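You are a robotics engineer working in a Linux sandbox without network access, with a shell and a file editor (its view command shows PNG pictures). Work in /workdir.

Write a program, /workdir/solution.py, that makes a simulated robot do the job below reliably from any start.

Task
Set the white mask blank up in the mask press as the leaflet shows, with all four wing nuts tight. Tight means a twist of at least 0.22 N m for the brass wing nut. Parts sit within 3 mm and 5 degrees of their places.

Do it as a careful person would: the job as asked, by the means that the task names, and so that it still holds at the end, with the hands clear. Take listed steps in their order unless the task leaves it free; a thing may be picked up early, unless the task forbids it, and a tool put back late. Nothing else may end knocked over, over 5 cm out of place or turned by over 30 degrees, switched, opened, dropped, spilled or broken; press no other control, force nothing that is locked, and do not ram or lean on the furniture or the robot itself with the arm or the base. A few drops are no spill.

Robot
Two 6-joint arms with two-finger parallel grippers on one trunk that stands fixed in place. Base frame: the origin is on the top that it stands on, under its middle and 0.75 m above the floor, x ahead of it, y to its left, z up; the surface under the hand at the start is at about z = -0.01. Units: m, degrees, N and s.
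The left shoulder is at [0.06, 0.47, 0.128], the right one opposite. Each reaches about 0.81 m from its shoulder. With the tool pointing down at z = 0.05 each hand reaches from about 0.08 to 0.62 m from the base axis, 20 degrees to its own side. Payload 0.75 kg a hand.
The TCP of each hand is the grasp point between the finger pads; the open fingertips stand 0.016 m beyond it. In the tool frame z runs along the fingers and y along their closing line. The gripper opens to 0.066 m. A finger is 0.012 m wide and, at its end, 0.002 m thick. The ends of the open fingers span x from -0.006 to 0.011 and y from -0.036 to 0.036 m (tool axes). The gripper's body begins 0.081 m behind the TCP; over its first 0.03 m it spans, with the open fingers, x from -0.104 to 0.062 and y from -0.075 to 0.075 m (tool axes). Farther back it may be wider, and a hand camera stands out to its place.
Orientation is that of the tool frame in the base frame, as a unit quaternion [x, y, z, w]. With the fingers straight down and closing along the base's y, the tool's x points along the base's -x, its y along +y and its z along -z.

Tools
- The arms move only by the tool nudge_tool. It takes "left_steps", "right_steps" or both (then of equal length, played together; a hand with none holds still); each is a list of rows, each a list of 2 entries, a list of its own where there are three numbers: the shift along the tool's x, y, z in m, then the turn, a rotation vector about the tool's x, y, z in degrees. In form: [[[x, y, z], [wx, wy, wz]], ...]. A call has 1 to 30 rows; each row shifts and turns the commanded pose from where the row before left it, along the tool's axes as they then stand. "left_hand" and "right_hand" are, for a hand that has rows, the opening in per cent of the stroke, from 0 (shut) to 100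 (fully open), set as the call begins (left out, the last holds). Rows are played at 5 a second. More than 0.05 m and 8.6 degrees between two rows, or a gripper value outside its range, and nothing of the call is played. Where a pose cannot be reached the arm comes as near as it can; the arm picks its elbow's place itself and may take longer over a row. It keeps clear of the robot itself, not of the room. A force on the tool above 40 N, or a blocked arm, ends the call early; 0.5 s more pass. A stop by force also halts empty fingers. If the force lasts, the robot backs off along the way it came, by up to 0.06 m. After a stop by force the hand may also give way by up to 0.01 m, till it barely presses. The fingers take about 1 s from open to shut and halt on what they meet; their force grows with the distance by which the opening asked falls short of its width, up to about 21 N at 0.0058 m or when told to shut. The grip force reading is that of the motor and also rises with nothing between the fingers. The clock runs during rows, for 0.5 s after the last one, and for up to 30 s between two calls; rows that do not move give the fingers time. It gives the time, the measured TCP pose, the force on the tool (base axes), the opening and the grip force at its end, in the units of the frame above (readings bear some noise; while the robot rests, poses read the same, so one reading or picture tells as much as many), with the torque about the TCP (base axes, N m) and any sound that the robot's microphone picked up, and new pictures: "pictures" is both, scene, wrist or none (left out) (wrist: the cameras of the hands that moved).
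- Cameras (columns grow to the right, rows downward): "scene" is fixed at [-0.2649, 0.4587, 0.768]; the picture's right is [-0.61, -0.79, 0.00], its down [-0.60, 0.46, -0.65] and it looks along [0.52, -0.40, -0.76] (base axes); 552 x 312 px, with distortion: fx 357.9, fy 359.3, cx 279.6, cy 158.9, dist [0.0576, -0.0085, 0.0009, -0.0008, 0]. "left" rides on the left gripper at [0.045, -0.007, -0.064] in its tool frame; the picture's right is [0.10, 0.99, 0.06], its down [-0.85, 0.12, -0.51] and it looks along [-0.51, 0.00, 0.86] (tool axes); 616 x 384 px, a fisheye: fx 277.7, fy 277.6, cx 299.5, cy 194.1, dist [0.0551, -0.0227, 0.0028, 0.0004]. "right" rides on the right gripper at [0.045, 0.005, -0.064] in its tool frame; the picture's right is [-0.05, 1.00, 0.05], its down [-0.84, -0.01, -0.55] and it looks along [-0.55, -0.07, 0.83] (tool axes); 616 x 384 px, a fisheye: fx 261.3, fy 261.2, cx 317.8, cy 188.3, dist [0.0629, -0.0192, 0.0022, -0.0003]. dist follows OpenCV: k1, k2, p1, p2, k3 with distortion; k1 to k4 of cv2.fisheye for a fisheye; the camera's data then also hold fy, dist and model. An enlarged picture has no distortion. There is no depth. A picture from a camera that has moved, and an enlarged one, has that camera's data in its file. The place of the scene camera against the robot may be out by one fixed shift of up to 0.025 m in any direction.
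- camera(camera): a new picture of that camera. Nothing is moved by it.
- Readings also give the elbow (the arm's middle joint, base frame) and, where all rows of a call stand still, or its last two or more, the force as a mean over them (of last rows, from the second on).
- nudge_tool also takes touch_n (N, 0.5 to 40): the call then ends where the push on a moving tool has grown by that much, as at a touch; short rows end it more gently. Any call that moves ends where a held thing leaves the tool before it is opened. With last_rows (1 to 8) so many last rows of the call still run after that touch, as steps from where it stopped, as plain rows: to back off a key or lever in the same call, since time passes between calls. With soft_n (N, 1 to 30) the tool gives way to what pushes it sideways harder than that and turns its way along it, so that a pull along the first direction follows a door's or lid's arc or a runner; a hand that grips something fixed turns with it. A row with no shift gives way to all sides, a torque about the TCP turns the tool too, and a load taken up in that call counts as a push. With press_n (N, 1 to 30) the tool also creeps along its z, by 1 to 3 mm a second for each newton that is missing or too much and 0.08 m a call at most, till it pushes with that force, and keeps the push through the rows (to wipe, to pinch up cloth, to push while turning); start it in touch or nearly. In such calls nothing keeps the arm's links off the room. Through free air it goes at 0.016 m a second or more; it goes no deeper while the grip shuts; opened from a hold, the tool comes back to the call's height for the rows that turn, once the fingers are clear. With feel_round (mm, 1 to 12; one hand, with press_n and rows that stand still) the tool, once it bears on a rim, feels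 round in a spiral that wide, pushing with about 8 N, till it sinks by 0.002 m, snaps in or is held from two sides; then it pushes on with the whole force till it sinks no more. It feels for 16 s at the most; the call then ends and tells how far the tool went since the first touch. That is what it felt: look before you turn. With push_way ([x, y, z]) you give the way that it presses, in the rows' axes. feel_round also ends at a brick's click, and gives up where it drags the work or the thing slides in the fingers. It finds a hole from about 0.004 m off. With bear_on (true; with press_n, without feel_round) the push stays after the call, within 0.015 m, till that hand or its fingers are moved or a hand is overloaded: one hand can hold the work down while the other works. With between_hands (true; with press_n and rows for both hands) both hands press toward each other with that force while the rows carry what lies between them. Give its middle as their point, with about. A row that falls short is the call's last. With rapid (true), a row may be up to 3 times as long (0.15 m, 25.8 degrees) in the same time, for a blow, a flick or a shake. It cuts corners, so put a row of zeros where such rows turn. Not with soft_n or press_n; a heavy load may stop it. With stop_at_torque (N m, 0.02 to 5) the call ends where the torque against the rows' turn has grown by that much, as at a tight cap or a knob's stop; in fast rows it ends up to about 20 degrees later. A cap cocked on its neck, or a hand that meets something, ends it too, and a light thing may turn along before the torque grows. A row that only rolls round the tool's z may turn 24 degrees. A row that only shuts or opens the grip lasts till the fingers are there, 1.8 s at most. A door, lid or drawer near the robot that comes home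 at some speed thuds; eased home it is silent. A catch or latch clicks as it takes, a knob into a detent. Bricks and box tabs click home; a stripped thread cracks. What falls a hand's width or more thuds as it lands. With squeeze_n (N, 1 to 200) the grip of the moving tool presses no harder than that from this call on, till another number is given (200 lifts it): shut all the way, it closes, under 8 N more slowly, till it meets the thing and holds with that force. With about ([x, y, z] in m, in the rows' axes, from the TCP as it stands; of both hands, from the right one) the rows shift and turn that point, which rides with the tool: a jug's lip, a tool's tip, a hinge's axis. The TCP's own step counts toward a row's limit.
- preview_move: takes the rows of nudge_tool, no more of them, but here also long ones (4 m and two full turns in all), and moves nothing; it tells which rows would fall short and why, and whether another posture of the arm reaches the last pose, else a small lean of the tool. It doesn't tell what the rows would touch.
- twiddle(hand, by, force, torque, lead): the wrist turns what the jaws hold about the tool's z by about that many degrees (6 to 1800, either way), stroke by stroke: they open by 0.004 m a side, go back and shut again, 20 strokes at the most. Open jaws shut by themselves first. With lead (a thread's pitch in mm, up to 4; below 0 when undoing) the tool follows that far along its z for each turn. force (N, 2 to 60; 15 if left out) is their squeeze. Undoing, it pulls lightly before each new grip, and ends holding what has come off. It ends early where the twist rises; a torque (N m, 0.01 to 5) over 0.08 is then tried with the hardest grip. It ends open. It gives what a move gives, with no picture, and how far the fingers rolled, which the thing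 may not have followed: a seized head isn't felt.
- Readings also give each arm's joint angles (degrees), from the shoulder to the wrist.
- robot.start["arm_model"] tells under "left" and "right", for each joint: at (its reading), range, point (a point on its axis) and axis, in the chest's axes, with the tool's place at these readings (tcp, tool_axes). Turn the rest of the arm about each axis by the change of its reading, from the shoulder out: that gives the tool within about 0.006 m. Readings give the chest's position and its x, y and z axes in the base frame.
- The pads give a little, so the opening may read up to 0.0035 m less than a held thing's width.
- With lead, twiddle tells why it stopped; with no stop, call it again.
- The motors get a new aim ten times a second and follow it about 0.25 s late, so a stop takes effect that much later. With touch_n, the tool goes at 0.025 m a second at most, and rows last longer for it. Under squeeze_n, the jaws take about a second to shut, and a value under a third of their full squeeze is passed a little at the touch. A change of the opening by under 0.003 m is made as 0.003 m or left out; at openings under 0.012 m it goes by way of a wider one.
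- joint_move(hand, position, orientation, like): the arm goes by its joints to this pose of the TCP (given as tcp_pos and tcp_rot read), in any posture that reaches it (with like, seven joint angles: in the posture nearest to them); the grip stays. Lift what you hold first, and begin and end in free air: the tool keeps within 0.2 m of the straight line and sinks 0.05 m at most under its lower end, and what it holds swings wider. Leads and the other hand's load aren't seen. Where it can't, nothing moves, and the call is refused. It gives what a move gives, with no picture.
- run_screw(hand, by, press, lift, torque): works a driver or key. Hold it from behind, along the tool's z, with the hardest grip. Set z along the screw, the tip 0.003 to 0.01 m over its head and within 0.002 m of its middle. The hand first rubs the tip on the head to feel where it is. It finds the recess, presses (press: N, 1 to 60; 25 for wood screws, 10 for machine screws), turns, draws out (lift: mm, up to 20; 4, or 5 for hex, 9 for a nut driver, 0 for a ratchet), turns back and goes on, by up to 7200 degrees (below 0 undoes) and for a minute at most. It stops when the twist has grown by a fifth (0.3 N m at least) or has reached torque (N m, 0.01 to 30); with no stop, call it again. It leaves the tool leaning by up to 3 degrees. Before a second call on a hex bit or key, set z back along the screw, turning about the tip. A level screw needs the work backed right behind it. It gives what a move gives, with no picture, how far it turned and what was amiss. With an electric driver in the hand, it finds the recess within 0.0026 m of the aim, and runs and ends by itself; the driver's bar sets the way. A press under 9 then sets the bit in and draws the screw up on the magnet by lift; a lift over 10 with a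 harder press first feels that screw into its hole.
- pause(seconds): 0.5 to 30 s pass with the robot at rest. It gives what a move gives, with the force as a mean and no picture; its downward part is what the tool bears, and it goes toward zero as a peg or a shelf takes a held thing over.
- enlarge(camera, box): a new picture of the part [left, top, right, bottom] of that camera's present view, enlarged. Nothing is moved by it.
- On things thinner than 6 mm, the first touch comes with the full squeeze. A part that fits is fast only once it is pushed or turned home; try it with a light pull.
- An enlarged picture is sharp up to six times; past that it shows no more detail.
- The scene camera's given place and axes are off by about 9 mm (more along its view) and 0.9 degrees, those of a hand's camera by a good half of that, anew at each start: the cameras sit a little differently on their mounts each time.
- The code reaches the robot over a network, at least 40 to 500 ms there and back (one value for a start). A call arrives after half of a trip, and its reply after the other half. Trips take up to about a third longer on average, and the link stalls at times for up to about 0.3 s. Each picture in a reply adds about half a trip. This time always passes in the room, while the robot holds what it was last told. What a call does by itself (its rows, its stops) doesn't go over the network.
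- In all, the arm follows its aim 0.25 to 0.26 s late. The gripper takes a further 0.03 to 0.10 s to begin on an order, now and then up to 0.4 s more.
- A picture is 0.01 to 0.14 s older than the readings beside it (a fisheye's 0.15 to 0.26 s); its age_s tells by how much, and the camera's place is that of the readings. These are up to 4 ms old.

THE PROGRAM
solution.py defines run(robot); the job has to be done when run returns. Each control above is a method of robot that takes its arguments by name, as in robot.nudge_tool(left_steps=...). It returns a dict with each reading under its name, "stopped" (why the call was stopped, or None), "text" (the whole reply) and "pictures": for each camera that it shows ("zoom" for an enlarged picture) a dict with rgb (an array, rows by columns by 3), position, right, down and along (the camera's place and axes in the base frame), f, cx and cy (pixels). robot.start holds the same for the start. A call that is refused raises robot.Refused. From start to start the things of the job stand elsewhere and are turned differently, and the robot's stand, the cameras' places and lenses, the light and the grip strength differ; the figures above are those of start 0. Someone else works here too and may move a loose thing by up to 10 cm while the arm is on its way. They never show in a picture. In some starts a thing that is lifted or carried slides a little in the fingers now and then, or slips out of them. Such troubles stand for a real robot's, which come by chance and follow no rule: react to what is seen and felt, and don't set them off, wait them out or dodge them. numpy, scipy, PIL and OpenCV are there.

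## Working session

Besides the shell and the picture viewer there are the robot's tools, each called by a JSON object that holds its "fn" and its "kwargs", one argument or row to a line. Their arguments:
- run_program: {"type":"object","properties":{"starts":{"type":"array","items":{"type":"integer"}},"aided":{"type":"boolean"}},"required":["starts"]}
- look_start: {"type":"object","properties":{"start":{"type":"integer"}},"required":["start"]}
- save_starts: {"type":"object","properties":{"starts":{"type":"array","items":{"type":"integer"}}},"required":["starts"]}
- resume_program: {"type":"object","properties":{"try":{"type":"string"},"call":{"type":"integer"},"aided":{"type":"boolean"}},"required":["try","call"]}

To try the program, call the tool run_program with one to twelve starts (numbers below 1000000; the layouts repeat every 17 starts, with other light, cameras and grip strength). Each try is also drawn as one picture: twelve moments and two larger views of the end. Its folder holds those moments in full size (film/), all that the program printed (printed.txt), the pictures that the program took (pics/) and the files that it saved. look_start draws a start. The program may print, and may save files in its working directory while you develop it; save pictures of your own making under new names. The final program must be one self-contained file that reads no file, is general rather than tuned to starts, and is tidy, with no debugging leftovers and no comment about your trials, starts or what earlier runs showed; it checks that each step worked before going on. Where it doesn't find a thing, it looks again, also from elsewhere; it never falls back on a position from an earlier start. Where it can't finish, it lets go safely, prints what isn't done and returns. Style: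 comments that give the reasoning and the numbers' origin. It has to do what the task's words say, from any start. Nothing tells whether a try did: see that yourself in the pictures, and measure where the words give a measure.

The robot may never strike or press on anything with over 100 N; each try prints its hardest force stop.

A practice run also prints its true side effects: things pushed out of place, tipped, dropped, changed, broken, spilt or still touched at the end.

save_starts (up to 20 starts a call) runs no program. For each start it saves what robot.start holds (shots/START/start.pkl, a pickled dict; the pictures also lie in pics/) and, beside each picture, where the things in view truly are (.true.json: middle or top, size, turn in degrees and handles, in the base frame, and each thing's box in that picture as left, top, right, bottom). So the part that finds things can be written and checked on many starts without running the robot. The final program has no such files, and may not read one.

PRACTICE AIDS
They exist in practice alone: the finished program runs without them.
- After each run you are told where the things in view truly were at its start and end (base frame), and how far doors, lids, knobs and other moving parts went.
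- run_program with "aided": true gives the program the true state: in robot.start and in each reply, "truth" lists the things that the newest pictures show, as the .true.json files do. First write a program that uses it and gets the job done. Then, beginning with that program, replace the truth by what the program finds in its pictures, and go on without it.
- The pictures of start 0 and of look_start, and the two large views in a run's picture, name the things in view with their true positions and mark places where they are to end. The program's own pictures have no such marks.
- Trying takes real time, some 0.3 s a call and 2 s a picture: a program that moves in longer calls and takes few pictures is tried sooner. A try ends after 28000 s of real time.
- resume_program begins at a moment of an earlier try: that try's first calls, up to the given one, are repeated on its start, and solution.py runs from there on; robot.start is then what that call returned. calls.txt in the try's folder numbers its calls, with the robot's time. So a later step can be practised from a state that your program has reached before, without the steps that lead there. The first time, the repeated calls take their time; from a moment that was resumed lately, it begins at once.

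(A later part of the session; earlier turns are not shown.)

```bash
cd /workdir && cat src/c_parts.py src/d_vision.py
```

```text
# ---------------------------------------------------------------------------
# The parts, as measured from pictures of a set whose base plate is 224 mm
# long; one common scale is found while the job runs. A part's origin is the
# middle of its underside, with x along the mask and y toward its brow.
# ---------------------------------------------------------------------------

PLATE_TOP, DOME_TOP, STUD_TOP = 15.55, 54.23, 107.64
PLATE_FOOT = -1.8                      # the plate's rounded edge hides its foot
BOARD = 8.5                            # thickness of the board under the press
DOME_RADIUS, MASK_RADIUS, MASK_TOP = 142.45, 144.5, 33.2
BLOCK_HEIGHT, MOULD_TOP, HANDLE_TOP = 51.25, 49.9, 69.75
BAR_HEIGHT, COLLAR_HEIGHT, HUB_HEIGHT, WINGSPAN = 11.4, 9.45, 9.48, 39.4
STUDS = oblong(152.28, 136.96)
EYES = [pose((side * 37.1, -3.84, 0), (0, 0, side * 10)) for side in (1, -1)]
EYE_RIMS = [apply(eye, at_height(almond(41.8, 19.45), 0))[:, :2] for eye in EYES]
HALF_TURN = turned(z=180)
DOWN = np.diag([-1.0, 1, -1, 1])       # the tool with its fingers straight down


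def arch(x, top, radius):
    return top - radius + np.sqrt(radius ** 2 - x ** 2)


def arched_rim(outline, top, radius, pitch):
    x = outline[:, 0]
    normal = np.column_stack([x, 0 * x, arch(x, radius, radius)]) / radius
    return rim(at_height(outline, arch(x, top, radius)), normal, pitch)


def press_shape():
    x = np.linspace(90.45, -90.45, 21)
    dome = np.vstack([np.column_stack([x, arch(x, DOME_TOP, DOME_RADIUS)]), [[x[-1], PLATE_TOP], [x[0], PLATE_TOP]]])
    shape = prism(oblong(224, 174.7), 0, PLATE_TOP, 6) + loft([upright(dome, y) for y in (51.47, -51.47)], 6)
    for outline in EYE_RIMS:
        shape += arched_rim(outline, DOME_TOP, DOME_RADIUS, 3)
    for stud in STUDS:
        rings = (7.2, 22), (7.2, STUD_TOP - 1.5), (5.8, STUD_TOP)
        shape += loft([at_height(circle(d, 12) + stud, z) for d, z in rings], 5)
        shape += Shape(solids=prism(circle(14.4, 8) + stud, PLATE_TOP, 22, 9).solids)
    return shape


def block_shape():
    end, body = almond(35.2, 13.3), almond(39.6, 17.9)
    rings = (end, 0), (body, 2.8), (body, BLOCK_HEIGHT - 2.8), (end, BLOCK_HEIGHT)
    return loft([at_height(*ring) for ring in rings], 2)


def mask_shape():
    half = np.array([(14, -31), (20, -31.8), (30, -36), (40, -40.4), (50, -41.5), (60, -39.5), (70, -33.5),
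                     (75, -27.5), (80, -19.5), (85, -14.5), (90.2, -11), (90.2, 44), (80, 39.3), (70, 36.7),
                     (60, 35), (50, 34), (40, 33.7), (30, 34), (20, 35.3), (10, 39.5), (5, 43), (0, 48.5)])
    edges = arched_rim(np.vstack([half, half[-2::-1] * [-1, 1]]), MASK_TOP, MASK_RADIUS, 4).edges
    on_nose = (abs(edges[:, 0, 0]) < 14) & (edges[:, 0, 1] < 0)     # it stands out of the arch
    slats = [[(x, y, arch(x, MASK_TOP, MASK_RADIUS) - z) for x in (a, a + 20) for y in (-39, 39) for z in (0, 2)]
             for a in range(-90, 90, 20)]
    nose = [(0, 10, MASK_TOP), (-12, -33, MASK_TOP), (12, -33, MASK_TOP), (0, -39, MASK_TOP + 11)]
    shape = Shape([edges[~on_nose]], slats + [nose])
    for outline in EYE_RIMS:
        shape += arched_rim(outline, MASK_TOP, MASK_RADIUS, 2)
    return shape


def mould_shape():
    body = prism(oblong(195.6, 102.5), 0, MOULD_TOP, 5)
    shape = Shape([body.edges[body.edges[:, 0, 2] > 1]], body.solids)   # the underside is hollow
    for outline in EYE_RIMS:
        shape += rim(at_height(outline, MOULD_TOP), UP, 2)
    return shape + prism(oblong(19.2, 43.75), MOULD_TOP, HANDLE_TOP, 3)


def bar_shape():
    shape = prism(oblong(18.9, 163.4), 0, BAR_HEIGHT, 3)
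    for y in (68.48, -68.48):
        shape += bore(9.2, BAR_HEIGHT).moved(shifted(y=y))
    return shape


def collar_shape():
    return prism(circle(18.07, 32), 0, COLLAR_HEIGHT, 1.5) + bore(8.53, COLLAR_HEIGHT)


def nut_shape():
    profile = np.array([(8.5, 1.8), (13.3, 3), (19.7, 11.3), (19.1, 18), (16.9, 20.3), (10.7, 19.7), (6.6, 9.4)])
    wing = loft([upright(profile, y) for y in (1.67, -1.67)], 1.5)
    return prism(circle(17.06, 32), 0, HUB_HEIGHT, 1.5) + bore(8.13, HUB_HEIGHT) + wing + wing.moved(HALF_TURN)


@lru_cache(64)
def finger_shape(opening):
    """Both fingers in the tool's frame; only the edges near their tips are straight."""
    tip = [(9.29, 0, 15.2), (9.29, 0.25, 15.2), (-1.26, 0.25, 15.2), (-1.26, 0, 15.2)]
    waist = [(23.6, 4.45, -30), (16.7, 23.3, -30), (-17.6, 23.3, -30), (-17.6, 4.45, -30)]
    root = [(x, y, z) for x in (-28, 29) for y in (6, 40) for z in (-45, -78)]
    shape = Shape()
    for side in (1, -1):
        tips, waists, roots = [(np.array(ring) + (0, opening / 2, 0)) * (1, side, 1) for ring in (tip, waist, root)]
        end = loft([waists[::side], tips[::side]], 1.2)
        shape += Shape([end.edges[end.edges[:, 0, 2] > -22]], end.solids + [np.vstack([waists, roots])])
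    return shape


def palm_shape(camera):
    """The rest of the hand: rail, motor, bracket (the task's bounds) and camera."""
    return (box((-32, -75, -111), (32, 75, -78)) + box((-45, -50, -200), (45, 50, -111))
            + box((-104, -30, -111), (-32, 30, -81)) + box((-120, -30, -150), (-32, 30, -111))
            + box(camera - (17, 17, 45), camera + (17, 17, 4)))


def leaflet_shape():
    """An A3 sheet that leans back on a foot, facing -x."""
    card = loft([upright(np.array([(-96, 0), (96, 0), (38, 265)]), y) for y in (210, -210)], 12)
    x, z = card.edges[:, 0, 0], card.edges[:, 0, 2]
    return Shape([card.edges[x + 96 - z * 134 / 265 < 1]], card.solids)


class Grip:
    """A way to hold a part: `pose` is the hand's in the part's frame.

    The point `pinch` of the tool comes to `point`; the fingers close along the
    part's y turned by `yaw`, and lean about that line by `pitch`."""

    def __init__(self, point, width, yaw=0, pitch=0, cost=0, fits=True, pinch=(4, 0, 13)):
        self.pose = shifted(*point) @ turned(z=yaw) @ DOWN @ turned(y=pitch) @ inv(shifted(*pinch))
        self.width, self.cost = width, cost + (pitch / 30) ** 2
        self.fits = fits               # whether the part may be put on the press like this


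class Kind:
    """A sort of part. `colour` is above 0 for its pixels, given logarithms of
    red, green and blue; `rests` are the ways it may lie, each with the angles to
    try; `twins` are the turns that leave it the same."""

    def __init__(self, name, count, shape, colour, rests, twins, grips, squeeze=200, spare=12):
        self.name, self.count, self.shape, self.colour, self.rests = name, count, shape, colour, rests
        self.twins, self.round = [about(shape.middle, twin[:3, :3]) for twin in twins], len(twins) > 10
        self.grips, self.squeeze, self.spare = sorted(grips, key=lambda grip: grip.cost), squeeze, spare
        self.cell = float(np.clip(shape.radius / 45, 0.45, 1.5))     # mm, for sweeps

    def resting(self, place, floor):
        """The poses that it may have on a floor, with its middle over a place."""
        return [standing(self.shape, turned(z=yaw) @ rest, place, floor) for rest, yaws in self.rests for yaw in yaws]


def make_kinds(scale):
    """The six sorts of part, in the leaflet's order."""
    same, flip = np.eye(4), turned(x=180)
    leans = range(-60, 61, 10)

    def sized(shape):
        return shape.moved(same, scale)

    def grips(point, width, pitches=leans, **more):
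        return [Grip(np.multiply(point, scale), width * scale, pitch=pitch, **more) for pitch in pitches]

    block = Kind("eye block", 2, sized(block_shape()), lambda r, g, b: r - g - np.maximum(0.36, g - b + 0.2),
                 [(same, range(0, 180, 6)), (turned(x=90), range(0, 180, 6))],
                 [same, HALF_TURN, flip, flip @ HALF_TURN],
                 grips((0, 0, 42.5), 17.9, range(-20, 21, 10)) + grips((0, 0, 45), 17.9, cost=1)
                 + grips((0, 0, 44), 39.6, yaw=90, cost=3) + grips((0, 0, 34), 39.6, range(-90, 91, 10), yaw=90, cost=2, fits=False))
    # The mask is wider than the jaws: they take the bridge of its nose through
    # both eyes, where these are as wide as a fingertip, and press it lightly.
    mask = Kind("mask", 1, sized(mask_shape()), None, [(same, range(0, 360, 5))], [same],
                [grip for yaw in (90, -90) for grip in grips((0, -6.3, 28), 46, range(-30, 31, 10), yaw=yaw)],
                squeeze=8, spare=14)
    mould = Kind("top mould", 1, sized(mould_shape()), None, [(same, range(0, 360, 4))], [same],
                 [grip for yaw, width, cost in ((90, 19.2, 0), (-90, 19.2, 0), (0, 43.75, 2), (180, 43.75, 2))
                  for grip in grips((0, 0, 57), width, range(-40, 41, 10), yaw=yaw, cost=cost)])
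    bar = Kind("clamp bar", 2, sized(bar_shape()), lambda r, g, b: b - np.maximum(r + 0.3, g + 0.1),
               [(same, range(0, 180, 2))], [same, HALF_TURN, flip, flip @ HALF_TURN],
               grips((0, 0, 4.5), 18.9, (-10, 0, 10), yaw=90) + grips((0, 0, 7), 18.9, yaw=90, cost=1))
    collar = Kind("collar", 4, sized(collar_shape()), lambda r, g, b: -0.4 - np.maximum(r, b),
                  [(same, [0]), (turned(x=90), range(0, 180, 12)), (turned(x=35), range(0, 360, 24))],
                  [turned(z=yaw) @ side for yaw in range(0, 360, 15) for side in (same, flip)],
                  grips((0, 0, 4.5), 18.07) + grips((0, 0, 7), 18.07, cost=1))
    nut = Kind("wing nut", 4, sized(nut_shape()), lambda r, g, b: g - b - np.maximum(0.36, r - g + 0.1),
               [(same, range(0, 180, 8)), (turned(x=121), range(0, 360, 10)), (turned(y=37), range(0, 360, 12))],
               [same, HALF_TURN],
               grips((0, 0, 14), WINGSPAN, range(-90, 91, 10), yaw=90, pinch=(3, 0, 7))
               + [grip for yaw in (-20, 0, 20) for grip in grips((0, 0, 6), 17.06, yaw=yaw, cost=1)])
    return block, mask, mould, bar, collar, nut
# ---------------------------------------------------------------------------
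# Vision: a shape's edges are slid over a picture to find it, then fitted.
# ---------------------------------------------------------------------------

class View:
    """A hand camera's picture, with the state of its arm at that moment."""

    def __init__(self, arm, picture):
        self.arm, self.rgb = arm, picture["rgb"]
        self.joints, self.opening = arm.joints_at(picture), arm.opening
        self.focus = np.array([picture["f"], picture.get("fy", picture["f"])])
        self.centre = np.array([picture["cx"], picture["cy"]])
        self.size = np.array(self.rgb.shape[1::-1])
        self.lens = None
        if picture.get("model") == "fisheye":
            angle = np.linspace(0, 1.5, 300)
            self.lens = angle, angle * np.polyval([*picture["dist"][::-1], 1], angle ** 2)

    @property
    def hand(self):
        return self.arm.hand_at(self.joints)

    @property
    def camera(self):
        return self.hand @ self.arm.mount

    @property
    def fingers(self):
        return Thing(finger_shape(round(self.opening, 1)), self.hand)

    @cached_property
    def image(self):
        """Logarithms make an edge's strength the same in light and in shade."""
        return cv2.GaussianBlur(np.log(self.rgb.astype(np.float32) + 25), (0, 0), 0.8)

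    @cached_property
    def channels(self):
        """Red, green and blue without the camera's tint; the picture's middle brightness counts as 0."""
        even = cv2.GaussianBlur(self.image, (0, 0), self.focus[0] / 900) - self.arm.tint.astype(np.float32)
        return np.moveaxis(even - np.percentile(even[::8, ::8, 1], 65), 2, 0)

    def pixels(self, points):
        """Where points of the camera's frame show."""
        if self.lens is None:
            return points[..., :2] / points[..., 2:].clip(1) * self.focus + self.centre
        angle = np.arctan2(norm(points[..., :2], axis=-1), points[..., 2])
        return unit(points[..., :2]) * np.interp(angle, *self.lens)[..., None] * self.focus + self.centre

    def project(self, points):
        return self.pixels(apply(inv(self.camera), points))

    def ray(self, pixel):
        flat = (pixel - self.centre) / self.focus
        if self.lens is not None:
            flat = unit(flat) * np.tan(np.interp(norm(flat), *self.lens[::-1]))
        return self.camera[:3, :3] @ unit(np.append(flat, 1))

    def covers(self, pixels, margin=4):
        """Which pixels lie in the picture; a fisheye's ends in a dark ring."""
        inside = np.all((pixels > margin) & (pixels < self.size - margin), -1)
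        if self.lens is not None:
            inside &= norm(pixels - self.centre, axis=-1) < 0.48 * self.size[0] - margin
        return inside

    def outline(self, things, grow=5):
        """A mask of the pixels that the things take up."""
        mask = np.zeros(self.rgb.shape[:2], np.uint8)
        for thing in things:
            for solid in thing.shape.solids:
                corners = self.project(apply(thing.pose, solid)).clip(-5000, 5000)
                cv2.fillConvexPoly(mask, cv2.convexHull(corners.astype(np.int32)), 1)
        return cv2.dilate(mask, np.ones((2 * grow + 1,) * 2, np.uint8))


def showing(shape, T, eye, others=(), most=600):
    """The edges of a shape at pose T that can be seen from the eye."""
    own_eye = apply(inv(T), eye)
    toward = unit(own_eye - shape.edges[:, 0])
    a, b = np.sum(toward * shape.edges[:, 2], 1), np.sum(toward * shape.edges[:, 3], 1)
    edges = shape.edges[(a * b < 0) | (shape.crease & (np.maximum(a, b) > 0.1))]
    edges = edges[np.linspace(0, len(edges) - 1, min(most, len(edges))).astype(int)]
    edges = edges[~shape.hides(edges[:, 0], own_eye, -0.5)]
    for other in others:
        edges = edges[~other.hides(apply(T, edges[:, 0]), eye, 1.2)]
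    return edges


def sweep(view, shape, poses, reach, cell, others=(), plane=np.eye(3)):
    """Slides each pose by up to `reach` along the plane's x and y, and gives
    (share of edges matched, best pose) for each, the best first.

    The picture is redrawn on layers parallel to the plane, where a slide of
    the shape is a plain shift whatever the perspective."""
    frame = pose(apply(poses[0], shape.middle), plane)
    camera = view.camera
    eye = apply(inv(frame), camera[:3, 3])
    steps = int(np.ceil(reach / cell))
    half = steps + int(1.25 * shape.radius / cell) + 4
    grid = np.dstack(np.meshgrid(*[np.arange(-half, half + 1) * cell] * 2)).reshape(-1, 2)
    spacing = max(3 * cell, 1.5 * cell * abs(eye[2]) / reach)
    image = cv2.GaussianBlur(view.image, (0, 0), max(0.3, 0.4 * cell * view.focus[0] / norm(eye)))
    blind = view.outline([view.fingers])

    @lru_cache(None)
    def layer(level):
        """How well each of eight edge directions is met, all over one layer."""
        pixels = view.pixels(apply(inv(camera) @ frame, at_height(grid, level * spacing)))
        pixels = pixels.reshape(2 * half + 1, -1, 2).astype(np.float32)
        flat = cv2.remap(image, pixels, None, cv2.INTER_LINEAR, borderMode=cv2.BORDER_REPLICATE)
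        unseen = ~view.covers(pixels) | (cv2.remap(blind, pixels, None, cv2.INTER_NEAREST) > 0)
        dx, dy = (cv2.Sobel(flat, -1, *order, scale=0.25) for order in ((1, 0), (0, 1)))
        xx, yy, xy = (cv2.transform(product, np.ones((1, 3))) for product in (dx * dx, dy * dy, dx * dy))
        strength, maps = (xx + yy) / (xx + yy + 0.012), []
        for angle in np.arange(8) * np.pi / 8:
            s, c = float(np.sin(angle)), float(np.cos(angle))
            met = strength * cv2.pow((s * s * xx - 2 * s * c * xy + c * c * yy) / (xx + yy + 1e-9), 4)
            met = 0.7 * cv2.dilate(met, np.ones((3, 3))) + 0.3 * met
            maps.append(np.where(unseen, np.float32(0.3), met))
        return maps

    found = []
    for T in poses:
        edges = showing(shape, T, camera[:3, 3], others, most=260)
        if len(edges) < 12:
            continue
        points = apply(inv(frame) @ T, np.stack([edges[:, 0], edges[:, 0] + edges[:, 1]]))
        levels = np.round(points[0, :, 2] / spacing).astype(int)
        cast = eye[:2] + (points - eye)[..., :2] * ((levels * spacing - eye[2]) / (points[..., 2] - eye[2]))[..., None]
        ways = np.round(np.arctan2(*(cast[1] - cast[0]).T[::-1]) * 8 / np.pi).astype(int) % 8
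        starts = np.round(cast[0] / cell).astype(int).clip(steps - half, half - steps) + half - steps
        total = np.zeros((2 * steps + 1,) * 2, np.float32)
        for level, way, (x, y) in zip(levels.tolist(), ways.tolist(), starts.tolist()):
            total += layer(level)[way][y:y + len(total), x:x + len(total)]
        _, best, _, (x, y) = cv2.minMaxLoc(total)
        found.append((best / len(edges), pose(plane @ [(x - steps) * cell, (y - steps) * cell, 0]) @ T))
    return sorted(found, key=lambda item: -item[0]) or [(0.0, poses[0])]


def match_edges(view, edges, M, reach):
    """Looks across each edge (M: shape in camera) for a near, strong step in
    colour; gives its pixel, the direction looked along and a weight."""
    points = apply(M, edges[:, 0])
    pixels = view.pixels(points)
    along = unit(view.pixels(points + 0.1 * edges[:, 1] @ M[:3, :3].T) - pixels)
    across = along[:, ::-1] * [1, -1]
    offsets = np.arange(-reach - 2, reach + 3.0)
    lines = pixels[:, None] + offsets[:, None] * across[:, None]
    profile = sum(cv2.remap(view.image, (lines + side * along[:, None]).astype(np.float32), None,
                            cv2.INTER_LINEAR, borderMode=cv2.BORDER_REPLICATE) for side in (-1.5, 0, 1.5)) / 3
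    step = norm(profile[:, 2:] - profile[:, :-2], axis=2)
    before, here, after, offsets = step[:, :-2], step[:, 1:-1], step[:, 2:], offsets[2:-2]
    peak = (here >= after) & (here > before)
    best = np.arange(len(edges)), (peak * here ** 2 / (here ** 2 + 0.01) * np.exp(-(offsets / reach) ** 2)).argmax(1)
    fine = (0.5 * (before - after) / (before - 2 * here + after - 1e-9))[best].clip(-0.5, 0.5)
    weight = peak[best] * np.clip((here[best] - 0.03) / 0.08, 0, 1)
    return pixels + (offsets[best[1]] + fine)[:, None] * across, across, weight


class Fit:
    """A shape's pose, fitted to the edges in one or more views.

    It starts at T, which is about `off` mm from the truth, and is held to T
    by `spread` (three shifts and three turns, in `axes`). `score` is the share
    of the edges that were met; `information` tells how firmly the pictures
    alone fix a step of the pose in its own frame, and `pull` which way."""

    def __init__(self, views, shape, T, off, spread, others=(), axes=np.eye(3)):
        self.pose, self.score, self.count = T, 0.0, 0
        start = pose(apply(T, shape.middle), axes)
        cameras = [view.camera for view in views]
        hiders = [[*others, view.fingers] for view in views]
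        stiffness = 1 / np.square(spread, dtype=float)
        for narrowing in (1, 0.6, 0.35, 0.2, 0):
            matches = []
            for view, camera, hiding in zip(views, cameras, hiders):
                M = inv(camera) @ self.pose
                edges = showing(shape, self.pose, camera[:3, 3], hiding)
                edges = edges[view.covers(view.pixels(apply(M, edges[:, 0])))]
                if len(edges) >= 8:
                    distance = np.median(norm(apply(M, edges[:, 0]), axis=1))
                    reach = int(np.clip(narrowing * off * view.focus[0] / distance, 3, 30))
                    matches.append((view, inv(camera), edges[:, 0], reach, *match_edges(view, edges, M, reach)))
            if not matches:
                return
            for _ in range(3):
                self.weigh(matches)
                # The prior is about the shape's middle; the step is in the shape's frame.
                turn = axes.T @ self.pose[:3, :3]
                lever = np.radians(np.cross(np.eye(3), shape.middle)).T
                link = np.block([[turn, turn @ lever], [0 * turn, turn]])
                drift = step_of(inv(start) @ self.pose @ inv(T) @ start)
                step = np.linalg.solve(self.information + link.T * stiffness @ link,
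                                       self.pull - link.T @ (stiffness * drift))
                self.pose = self.pose @ stepped(step)
        self.weigh(matches)

    def weigh(self, matches):
        self.information, self.pull, met = np.zeros((6, 6)), np.zeros(6), []
        for view, back, points, reach, found, across, weight in matches:
            M = back @ self.pose
            pixels = view.pixels(apply(M, points))
            miss = np.sum((found - pixels) * across, 1)
            slope = np.sum((view.pixels(apply(M, points + 0.1 * np.eye(3)[:, None])) - pixels) * across, 2).T / 0.1
            slope = np.hstack([slope, np.radians(np.cross(points, slope))])
            # An edge is good to half a pixel, and the models to about 0.15 mm.
            noise = np.hypot(reach / 5, 0.15 * norm(slope[:, :3], axis=1))
            trust = weight / (1 + (miss / (1.5 * noise)) ** 2) / (2 * noise) ** 2
            self.information += slope.T * trust @ slope
            self.pull += slope.T @ (trust * miss)
            met.append(weight * np.exp(-(miss / (2.5 * noise)) ** 2))
        met = np.concatenate(met)
        self.score, self.count = met.mean(), len(met)
```

```bash
cd /workdir && cat src/e_arm.py src/f_calibration.py
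```

```text
# ---------------------------------------------------------------------------
# An arm. "Read" poses are what the motors tell; "hand" poses are where the
# tool truly is, that is, after the joint offsets that the calibration finds.
# ---------------------------------------------------------------------------

STROKE = 66.0
STILL = [[0, 0, 0], [0, 0, 0]]


class Trouble(Exception):
    """A step did not work out."""


def spin(axis, degrees):
    """A rotation about x, y or z (0, 1, 2); quicker than the general form."""
    c, s = math.cos(math.radians(degrees)), math.sin(math.radians(degrees))
    return np.array([[[1, 0, 0], [0, c, -s], [0, s, c]],
                     [[c, 0, s], [0, 1, 0], [-s, 0, c]],
                     [[c, -s, 0], [s, c, 0], [0, 0, 1]]][axis])


def camera_pose(picture):
    axes = np.column_stack([picture["right"], picture["down"], picture["along"]])
    return pose(1000 * np.array(picture["position"]), Rotation.from_matrix(axes).as_matrix())


class Arm:
    def __init__(self, robot, name):
        self.robot, self.name, self.reply = robot, name, robot.start
        model = robot.start["arm_model"][name]
        shoulder, elbow, wrist = 1000 * np.array(model["point"])[[1, 3, 5]]
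        self.side = np.sign(model["axis"][0][2])
        self.shoulder = shoulder + np.round(1000 * np.array(robot.start["chest position"]))
        self.upper, self.fore = norm(elbow - shoulder), norm(wrist - elbow)
        self.tool = norm(1000 * np.array(model["tcp"]) - wrist)
        outward = spin(2, self.side * model["at"][0])[:, 0]
        self.crook = heading([(elbow - shoulder)[2], (elbow - shoulder) @ outward]) - model["at"][1]
        self.limits = np.delete(model["range"], 2, 0).T          # the third joint is a dummy
        picture = robot.start["pictures"][name]
        self.given_mount = inv(self.read) @ camera_pose(picture)
        self.offsets, self.stand, self.mount = np.zeros(6), np.eye(4), self.given_mount
        self.palm = palm_shape(self.given_mount[:3, 3])
        self.wide = View(self, picture)
        self.home = shifted(280, self.shoulder[1], 220) @ DOWN
        self.command = None            # the pose that the robot's rows go on from
        self.trim = np.zeros((2, 6))   # learnt lag of each joint, going down and going up
        self.tint = np.zeros(3)        # how its camera shows white
        self.held = None               # a Thing, with its pose in the hand

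    # Readings.

    def reading(self, key):
        return np.array(self.reply[f"{self.name}_{key}"])

    @property
    def read(self):
        return pose(1000 * self.reading("tcp_pos"), Rotation.from_quat(self.reading("tcp_rot")).as_matrix())

    @property
    def opening(self):
        return 1000 * float(self.reading("width"))

    @property
    def joints(self):
        return self.inverse(self.read)

    @property
    def hand(self):
        return self.hand_at(self.joints)

    @property
    def rolled(self):
        return self.side * self.joints[5]

    def joints_at(self, picture):
        """A picture's pose has one more digit than the other readings."""
        return self.inverse(camera_pose(picture) @ inv(self.given_mount))

    # Kinematics.

    def forward(self, q):
        base = spin(2, self.side * q[0])
        fore = base @ spin(1, q[1] + q[2] - 90)
        tool = fore @ spin(0, self.side * q[3]) @ spin(1, q[4]) @ spin(0, self.side * q[5]) @ spin(1, 90)
        wrist = self.shoulder + self.upper * base @ spin(1, q[1] + self.crook)[:, 2] + self.fore * fore[:, 0]
        return pose(wrist + self.tool * tool[:, 2], tool)

    def inverse(self, T):
        """The joints for a read pose, elbow up; too far away, the arm comes out straight."""
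        wrist = T[:3, 3] - self.tool * T[:3, 2] - self.shoulder
        far = (wrist @ wrist - self.upper ** 2 - self.fore ** 2) / (2 * self.upper * self.fore)
        bend = math.acos(min(1, max(-1, far)))
        lift = heading([self.upper + self.fore * math.cos(bend), self.fore * math.sin(bend)])
        q2 = heading([wrist[2], math.hypot(*wrist[:2])]) - lift - self.crook
        q3 = math.degrees(bend) + self.crook
        M = (spin(2, heading(wrist)) @ spin(1, q2 + q3 - 90)).T @ T[:3, :3] @ spin(1, -90)
        q4, q6 = heading([-M[2, 0], M[1, 0]]), heading([M[0, 2], M[0, 1]])
        q5 = heading([M[0, 0], math.hypot(M[1, 0], M[2, 0])])
        return np.array([self.side * heading(wrist), q2, q3, self.side * q4, q5, self.side * q6])

    def burden(self, q):
        """The weight's lever on each joint, in m, taking the arm as one mass in the hand."""
        elbow = self.upper * math.sin(math.radians(q[1] + self.crook))
        fore = spin(1, q[1] + q[2] - 90)
        rolled = fore @ spin(0, self.side * q[3])
        lever = np.cross(rolled @ spin(1, q[4])[:, 0], -UP) * self.tool / 3
        outer = 0.8 * self.fore * fore[0, 0] + lever[1]
        return np.array([0, 1.3 * elbow + outer, outer, self.side * lever @ fore[:, 0], lever @ rolled[:, 1], 0]) / 1000

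    def hand_at(self, q):
        return self.stand @ self.forward(q + self.offsets)

    def joints_for(self, hand):
        return self.inverse(inv(self.stand) @ hand) - self.offsets

    def slack(self, hand):
        """By how many degrees a pose keeps off joint limits, a straight elbow and a straight wrist."""
        q = self.joints_for(hand)
        return min(*(q - self.limits[0] - 3), *(self.limits[1] - q - 3), q[2] - self.crook - 12, q[4] - 12)

    def raised(self, hand, height):
        """A pose lifted to at least this height, and drawn in as far as that takes."""
        if height <= hand[2, 3]:
            return hand
        hand = shifted(z=height - hand[2, 3]) @ hand
        wrist = apply(hand, (0, 0, -self.tool)) - self.shoulder
        excess = norm(wrist[:2]) - math.sqrt((0.98 * (self.upper + self.fore)) ** 2 - wrist[2] ** 2)
        return shifted(*-max(excess, 0) * unit(wrist[:2])) @ hand

    # Motion.

    def aim(self, q, way):
        """The command that brings the joints to q when they move `way` (-1 to 1).

        They sag in step with their burden and trail by their friction, which
        at the shoulder alone makes up to 16 mm between going up and down."""
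        burden = self.burden(q)
        sag = -np.array([0, 2.2, 2.7, 2.0, 2.0, 0]) * burden
        friction = np.array([0.22, 0.25, 0.15, 0.06, 0.1, 0.35]) + 0.75 * abs(burden)
        return q + sag + friction * way + (self.trim[0] * (1 - way) + self.trim[1] * (1 + way)) / 2

    def anchor(self):
        """Rows are relative; this move on the spot tells what they are relative to."""
        self.command = self.forward(self.aim(self.joints, 0))
        self.reply = self.robot.joint_move(
            hand=self.name, position=(self.command[:3, 3] / 1000).tolist(), like=self.reading("joint angles").tolist(),
            orientation=Rotation.from_matrix(self.command[:3, :3]).as_quat().tolist())

    def play(self, rows, **options):
        """Plays rows; gives whether all of them ran."""
        self.reply = self.robot.nudge_tool(**{f"{self.name}_steps": rows}, **options)
        if self.reply["stopped"] or "short" in self.reply["text"]:
            print('   !! stop', self.reply["stopped"], [l for l in self.reply["text"].split('\n') if 'short' in l])  #dev
            self.command = self.forward(self.aim(self.joints, 0))
            return False
        for shift, turn in rows:
            self.command = self.command @ pose(1000 * np.array(shift), turn)
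        return True

    def rows_along(self, path, pace):
        """Rows through a list of joint vectors, at `pace` mm and 7.5 degrees a row at most."""
        rows, at, command = [], self.joints, self.command
        for goal in path:
            way = np.clip((goal - at) / 0.08, -1, 1)
            coarse = [self.forward(q) for q in np.linspace(at, goal, 7)]
            count = math.ceil(6 * max(max(np.divide(apart(*pair), (pace, 7.5))) for pair in zip(coarse, coarse[1:])))
            for q in np.linspace(at, goal, max(count, 1) + 1)[1:]:
                following = self.forward(self.aim(q, way))
                parts = math.ceil(max(np.divide(apart(command, following), (49, 8.5))) + 1e-9)
                for share in range(parts, 0, -1):
                    step = step_of(inv(command) @ blend(command, following, 1 / share))
                    rows.append([(step[:3] / 1000).tolist(), step[3:].tolist()])
                    command = command @ stepped(step)
            at = goal
        return rows, way

    def follow(self, path, pace=30.0, free=True, **options):
        """Moves through joint vectors. In `free` air, what is left over trims later moves."""
        rows, way = self.rows_along(path, pace)
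        for first in range(0, len(rows), 30):
            if not self.play(rows[first:first + 30], **options):
                raise Trouble(f"the {self.name} arm was stopped")
        STOPS.append((self.name, free, self.held is not None, path[-1], way, self.inverse(self.command), self.joints, len(rows)))  #dev
        if free:
            self.trim += 0.4 * np.clip(path[-1] - self.joints, -0.8, 0.8) * np.array([1.3 - way, 1.3 + way]) / 2.3

    def line(self, goal):
        """The joint vectors along a straight way to a hand pose."""
        count = math.ceil(max(np.divide(apart(self.hand, goal), (15, 8))) + 1e-9)
        return [self.joints_for(blend(self.hand, goal, k / count)) for k in range(1, count + 1)]

    def slide(self, goal, pace=15.0, free=True):
        if self.slack(goal) < -2:
            raise Trouble(f"the {self.name} arm does not reach")
        self.follow(self.line(goal), pace, free)

    def settle(self, goal, within=0.6, tries=8):
        """Each move ends some 0.7 mm off by chance, so go again till it is near enough."""
        for n in range(tries):
            self.slide(goal)
            miss = apply(self.hand, (0, 0, 15)) - apply(goal, (0, 0, 15))
            if norm(miss * (1, 1, 0.6)) < within:
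                break
        note('settle', n + 1, miss)  #dev

    def relax(self, push=0.0):
        """Takes the friction's allowance out of the command: with it, the hand would creep or lean on what it grips."""
        step = step_of(inv(self.command) @ self.forward(self.aim(self.joints, 0)) @ shifted(z=push))
        self.play([[(step[:3] / 1000).tolist(), step[3:].tolist()]])

    def roll(self, angle, pace=23.0, **options):
        """Turns the wrist alone; clockwise, seen from above, is positive."""
        count = math.ceil(abs(angle) / pace + 1e-9)
        return self.play([[[0, 0, 0], [0, 0, angle / count]]] * count, **options)

    def grip(self, opening, squeeze=200):
        """Sets the jaws and gives them the time to get there."""
        rows = [STILL] * (2 + int(abs(opening - self.opening) / 12) + 4 * (squeeze < 200))
        self.play(rows, **{f"{self.name}_hand": float(np.clip(100 * opening / STROKE, 0, 100))}, squeeze_n=squeeze)

    # Pictures.

    def look(self):
        """The whole fisheye picture; a row of rest first, as pictures are up to 0.26 s old."""
        self.play([STILL], pictures="wrist")
        return View(self, self.reply["pictures"][self.name])

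    def zoom(self, points, margin=12):
        """An enlarged picture of the square that holds the points, as far as it can."""
        self.play([STILL])
        size = self.wide.size
        pixels = self.wide.pixels(apply(inv(self.hand @ self.mount), points)).clip(0, size)
        half = int(np.clip(np.ptp(pixels, axis=0).max() / 2 + margin, 52, size[1] / 2))
        x, y = np.clip((pixels.min(0) + pixels.max(0)) / 2, half, size - half).astype(int).tolist()
        reply = self.robot.enlarge(camera=self.name, box=[x - half, y - half, x + half, y + half])
        return View(self, reply["pictures"]["zoom"])
# ---------------------------------------------------------------------------
# Calibration. The hands are degrees off their readings, and the fits have
# under 1 mm to spare. Pictures of the press from many sides give the arms'
# errors, the cameras' mounts, the parts' scale and the press's pose together.
# ---------------------------------------------------------------------------

class Calibration:
    # Expected errors of one arm: joint offsets, how its base stands, camera mount.
    ARM_SPREAD = [1, 1, 1, 3, 2, 4] + [1, 1, 1, 0.6, 0.6, 0.01] + [5, 5, 9, 0.5, 0.5, 0.5]

    def __init__(self, arms):
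        self.arms, self.sightings = arms, []
        self.first_guess = np.eye(4)
        self.mean = np.zeros(43)       # both arms, the scale in per cent, the press
        self.covariance = np.diag(np.square(2 * self.ARM_SPREAD + [4] + [40, 40, 25, 0.4, 0.4, 10]))
        self.use(self.mean)

    def use(self, state):
        self.state = state
        for arm, (offsets, stand, mount) in zip(self.arms, state[:36].reshape(2, 3, 6)):
            arm.offsets, arm.mount = offsets, arm.given_mount @ stepped(mount)
            arm.stand = pose(stand[:3]) @ about(arm.shoulder * (1, 1, 0.5), stand[3:])
        self.scale, self.press = 1 + state[36] / 100, self.first_guess @ stepped(state[37:])

    def add(self, view, fit, scale):
        """Takes in a fit of the press's model, which had the given scale."""
        covariance = np.linalg.inv(fit.information + np.diag([0.01] * 3 + [0.1] * 3))
        camera = inv(fit.pose @ stepped(covariance @ fit.pull)) @ view.camera
        # The camera strays from the arm's model by about 0.12 mm and 0.04 degrees.
        lever = np.vstack([np.radians(np.cross(camera[:3, 3], np.eye(3))).T, np.eye(3)])
        covariance += np.diag([0.12 ** 2] * 3 + [0] * 3) + 0.04 ** 2 * lever @ lever.T
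        self.sightings.append((view.arm, view.joints, scale, camera, np.linalg.cholesky(np.linalg.inv(covariance)).T))
        self.solve()

    def misfits(self, state):
        self.use(state)
        misfits = []
        for arm, joints, scale, camera, weight in self.sightings:
            expected = inv(arm.hand_at(joints) @ arm.mount) @ self.press
            expected[:3, 3] *= scale / self.scale      # a model that is too large is seen too far away
            misfits.append(weight @ step_of(camera @ expected))
        return np.array(misfits)

    def solve(self):
        """Gauss-Newton steps; a sighting that stays far off the rest loses its weight."""
        state, prior = self.state, np.linalg.inv(self.covariance)
        for _ in range(2):
            misfit = self.misfits(state).ravel()
            slope = np.array([self.misfits(state + 0.01 * e).ravel() - misfit for e in np.eye(len(state))]).T / 0.01
            trust = np.ones(len(misfit))
            for _ in range(6):
                self.information = prior + slope.T * trust @ slope
                step = -np.linalg.solve(self.information, prior @ (state - self.mean) + slope.T @ (trust * misfit))
                self.strain = norm((misfit + slope @ step).reshape(-1, 6), axis=1)
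                trust = np.repeat(1 / (1 + (self.strain / 5) ** 2), 6)
            state = state + step
        self.use(state)

    def loosen(self, moved_to=None):
        """The press stands loose and may have been pushed: keep the arms' calibration, doubt its pose."""
        if self.sightings:
            self.covariance = np.linalg.inv(self.information)
        self.covariance[37:, 37:] += np.diag(np.square([3, 3, 0.3, 0.1, 0.1, 1.5]))
        self.first_guess = self.press if moved_to is None else moved_to
        self.mean, self.sightings = np.r_[self.state[:37], np.zeros(6)], []
        self.use(self.mean)
```

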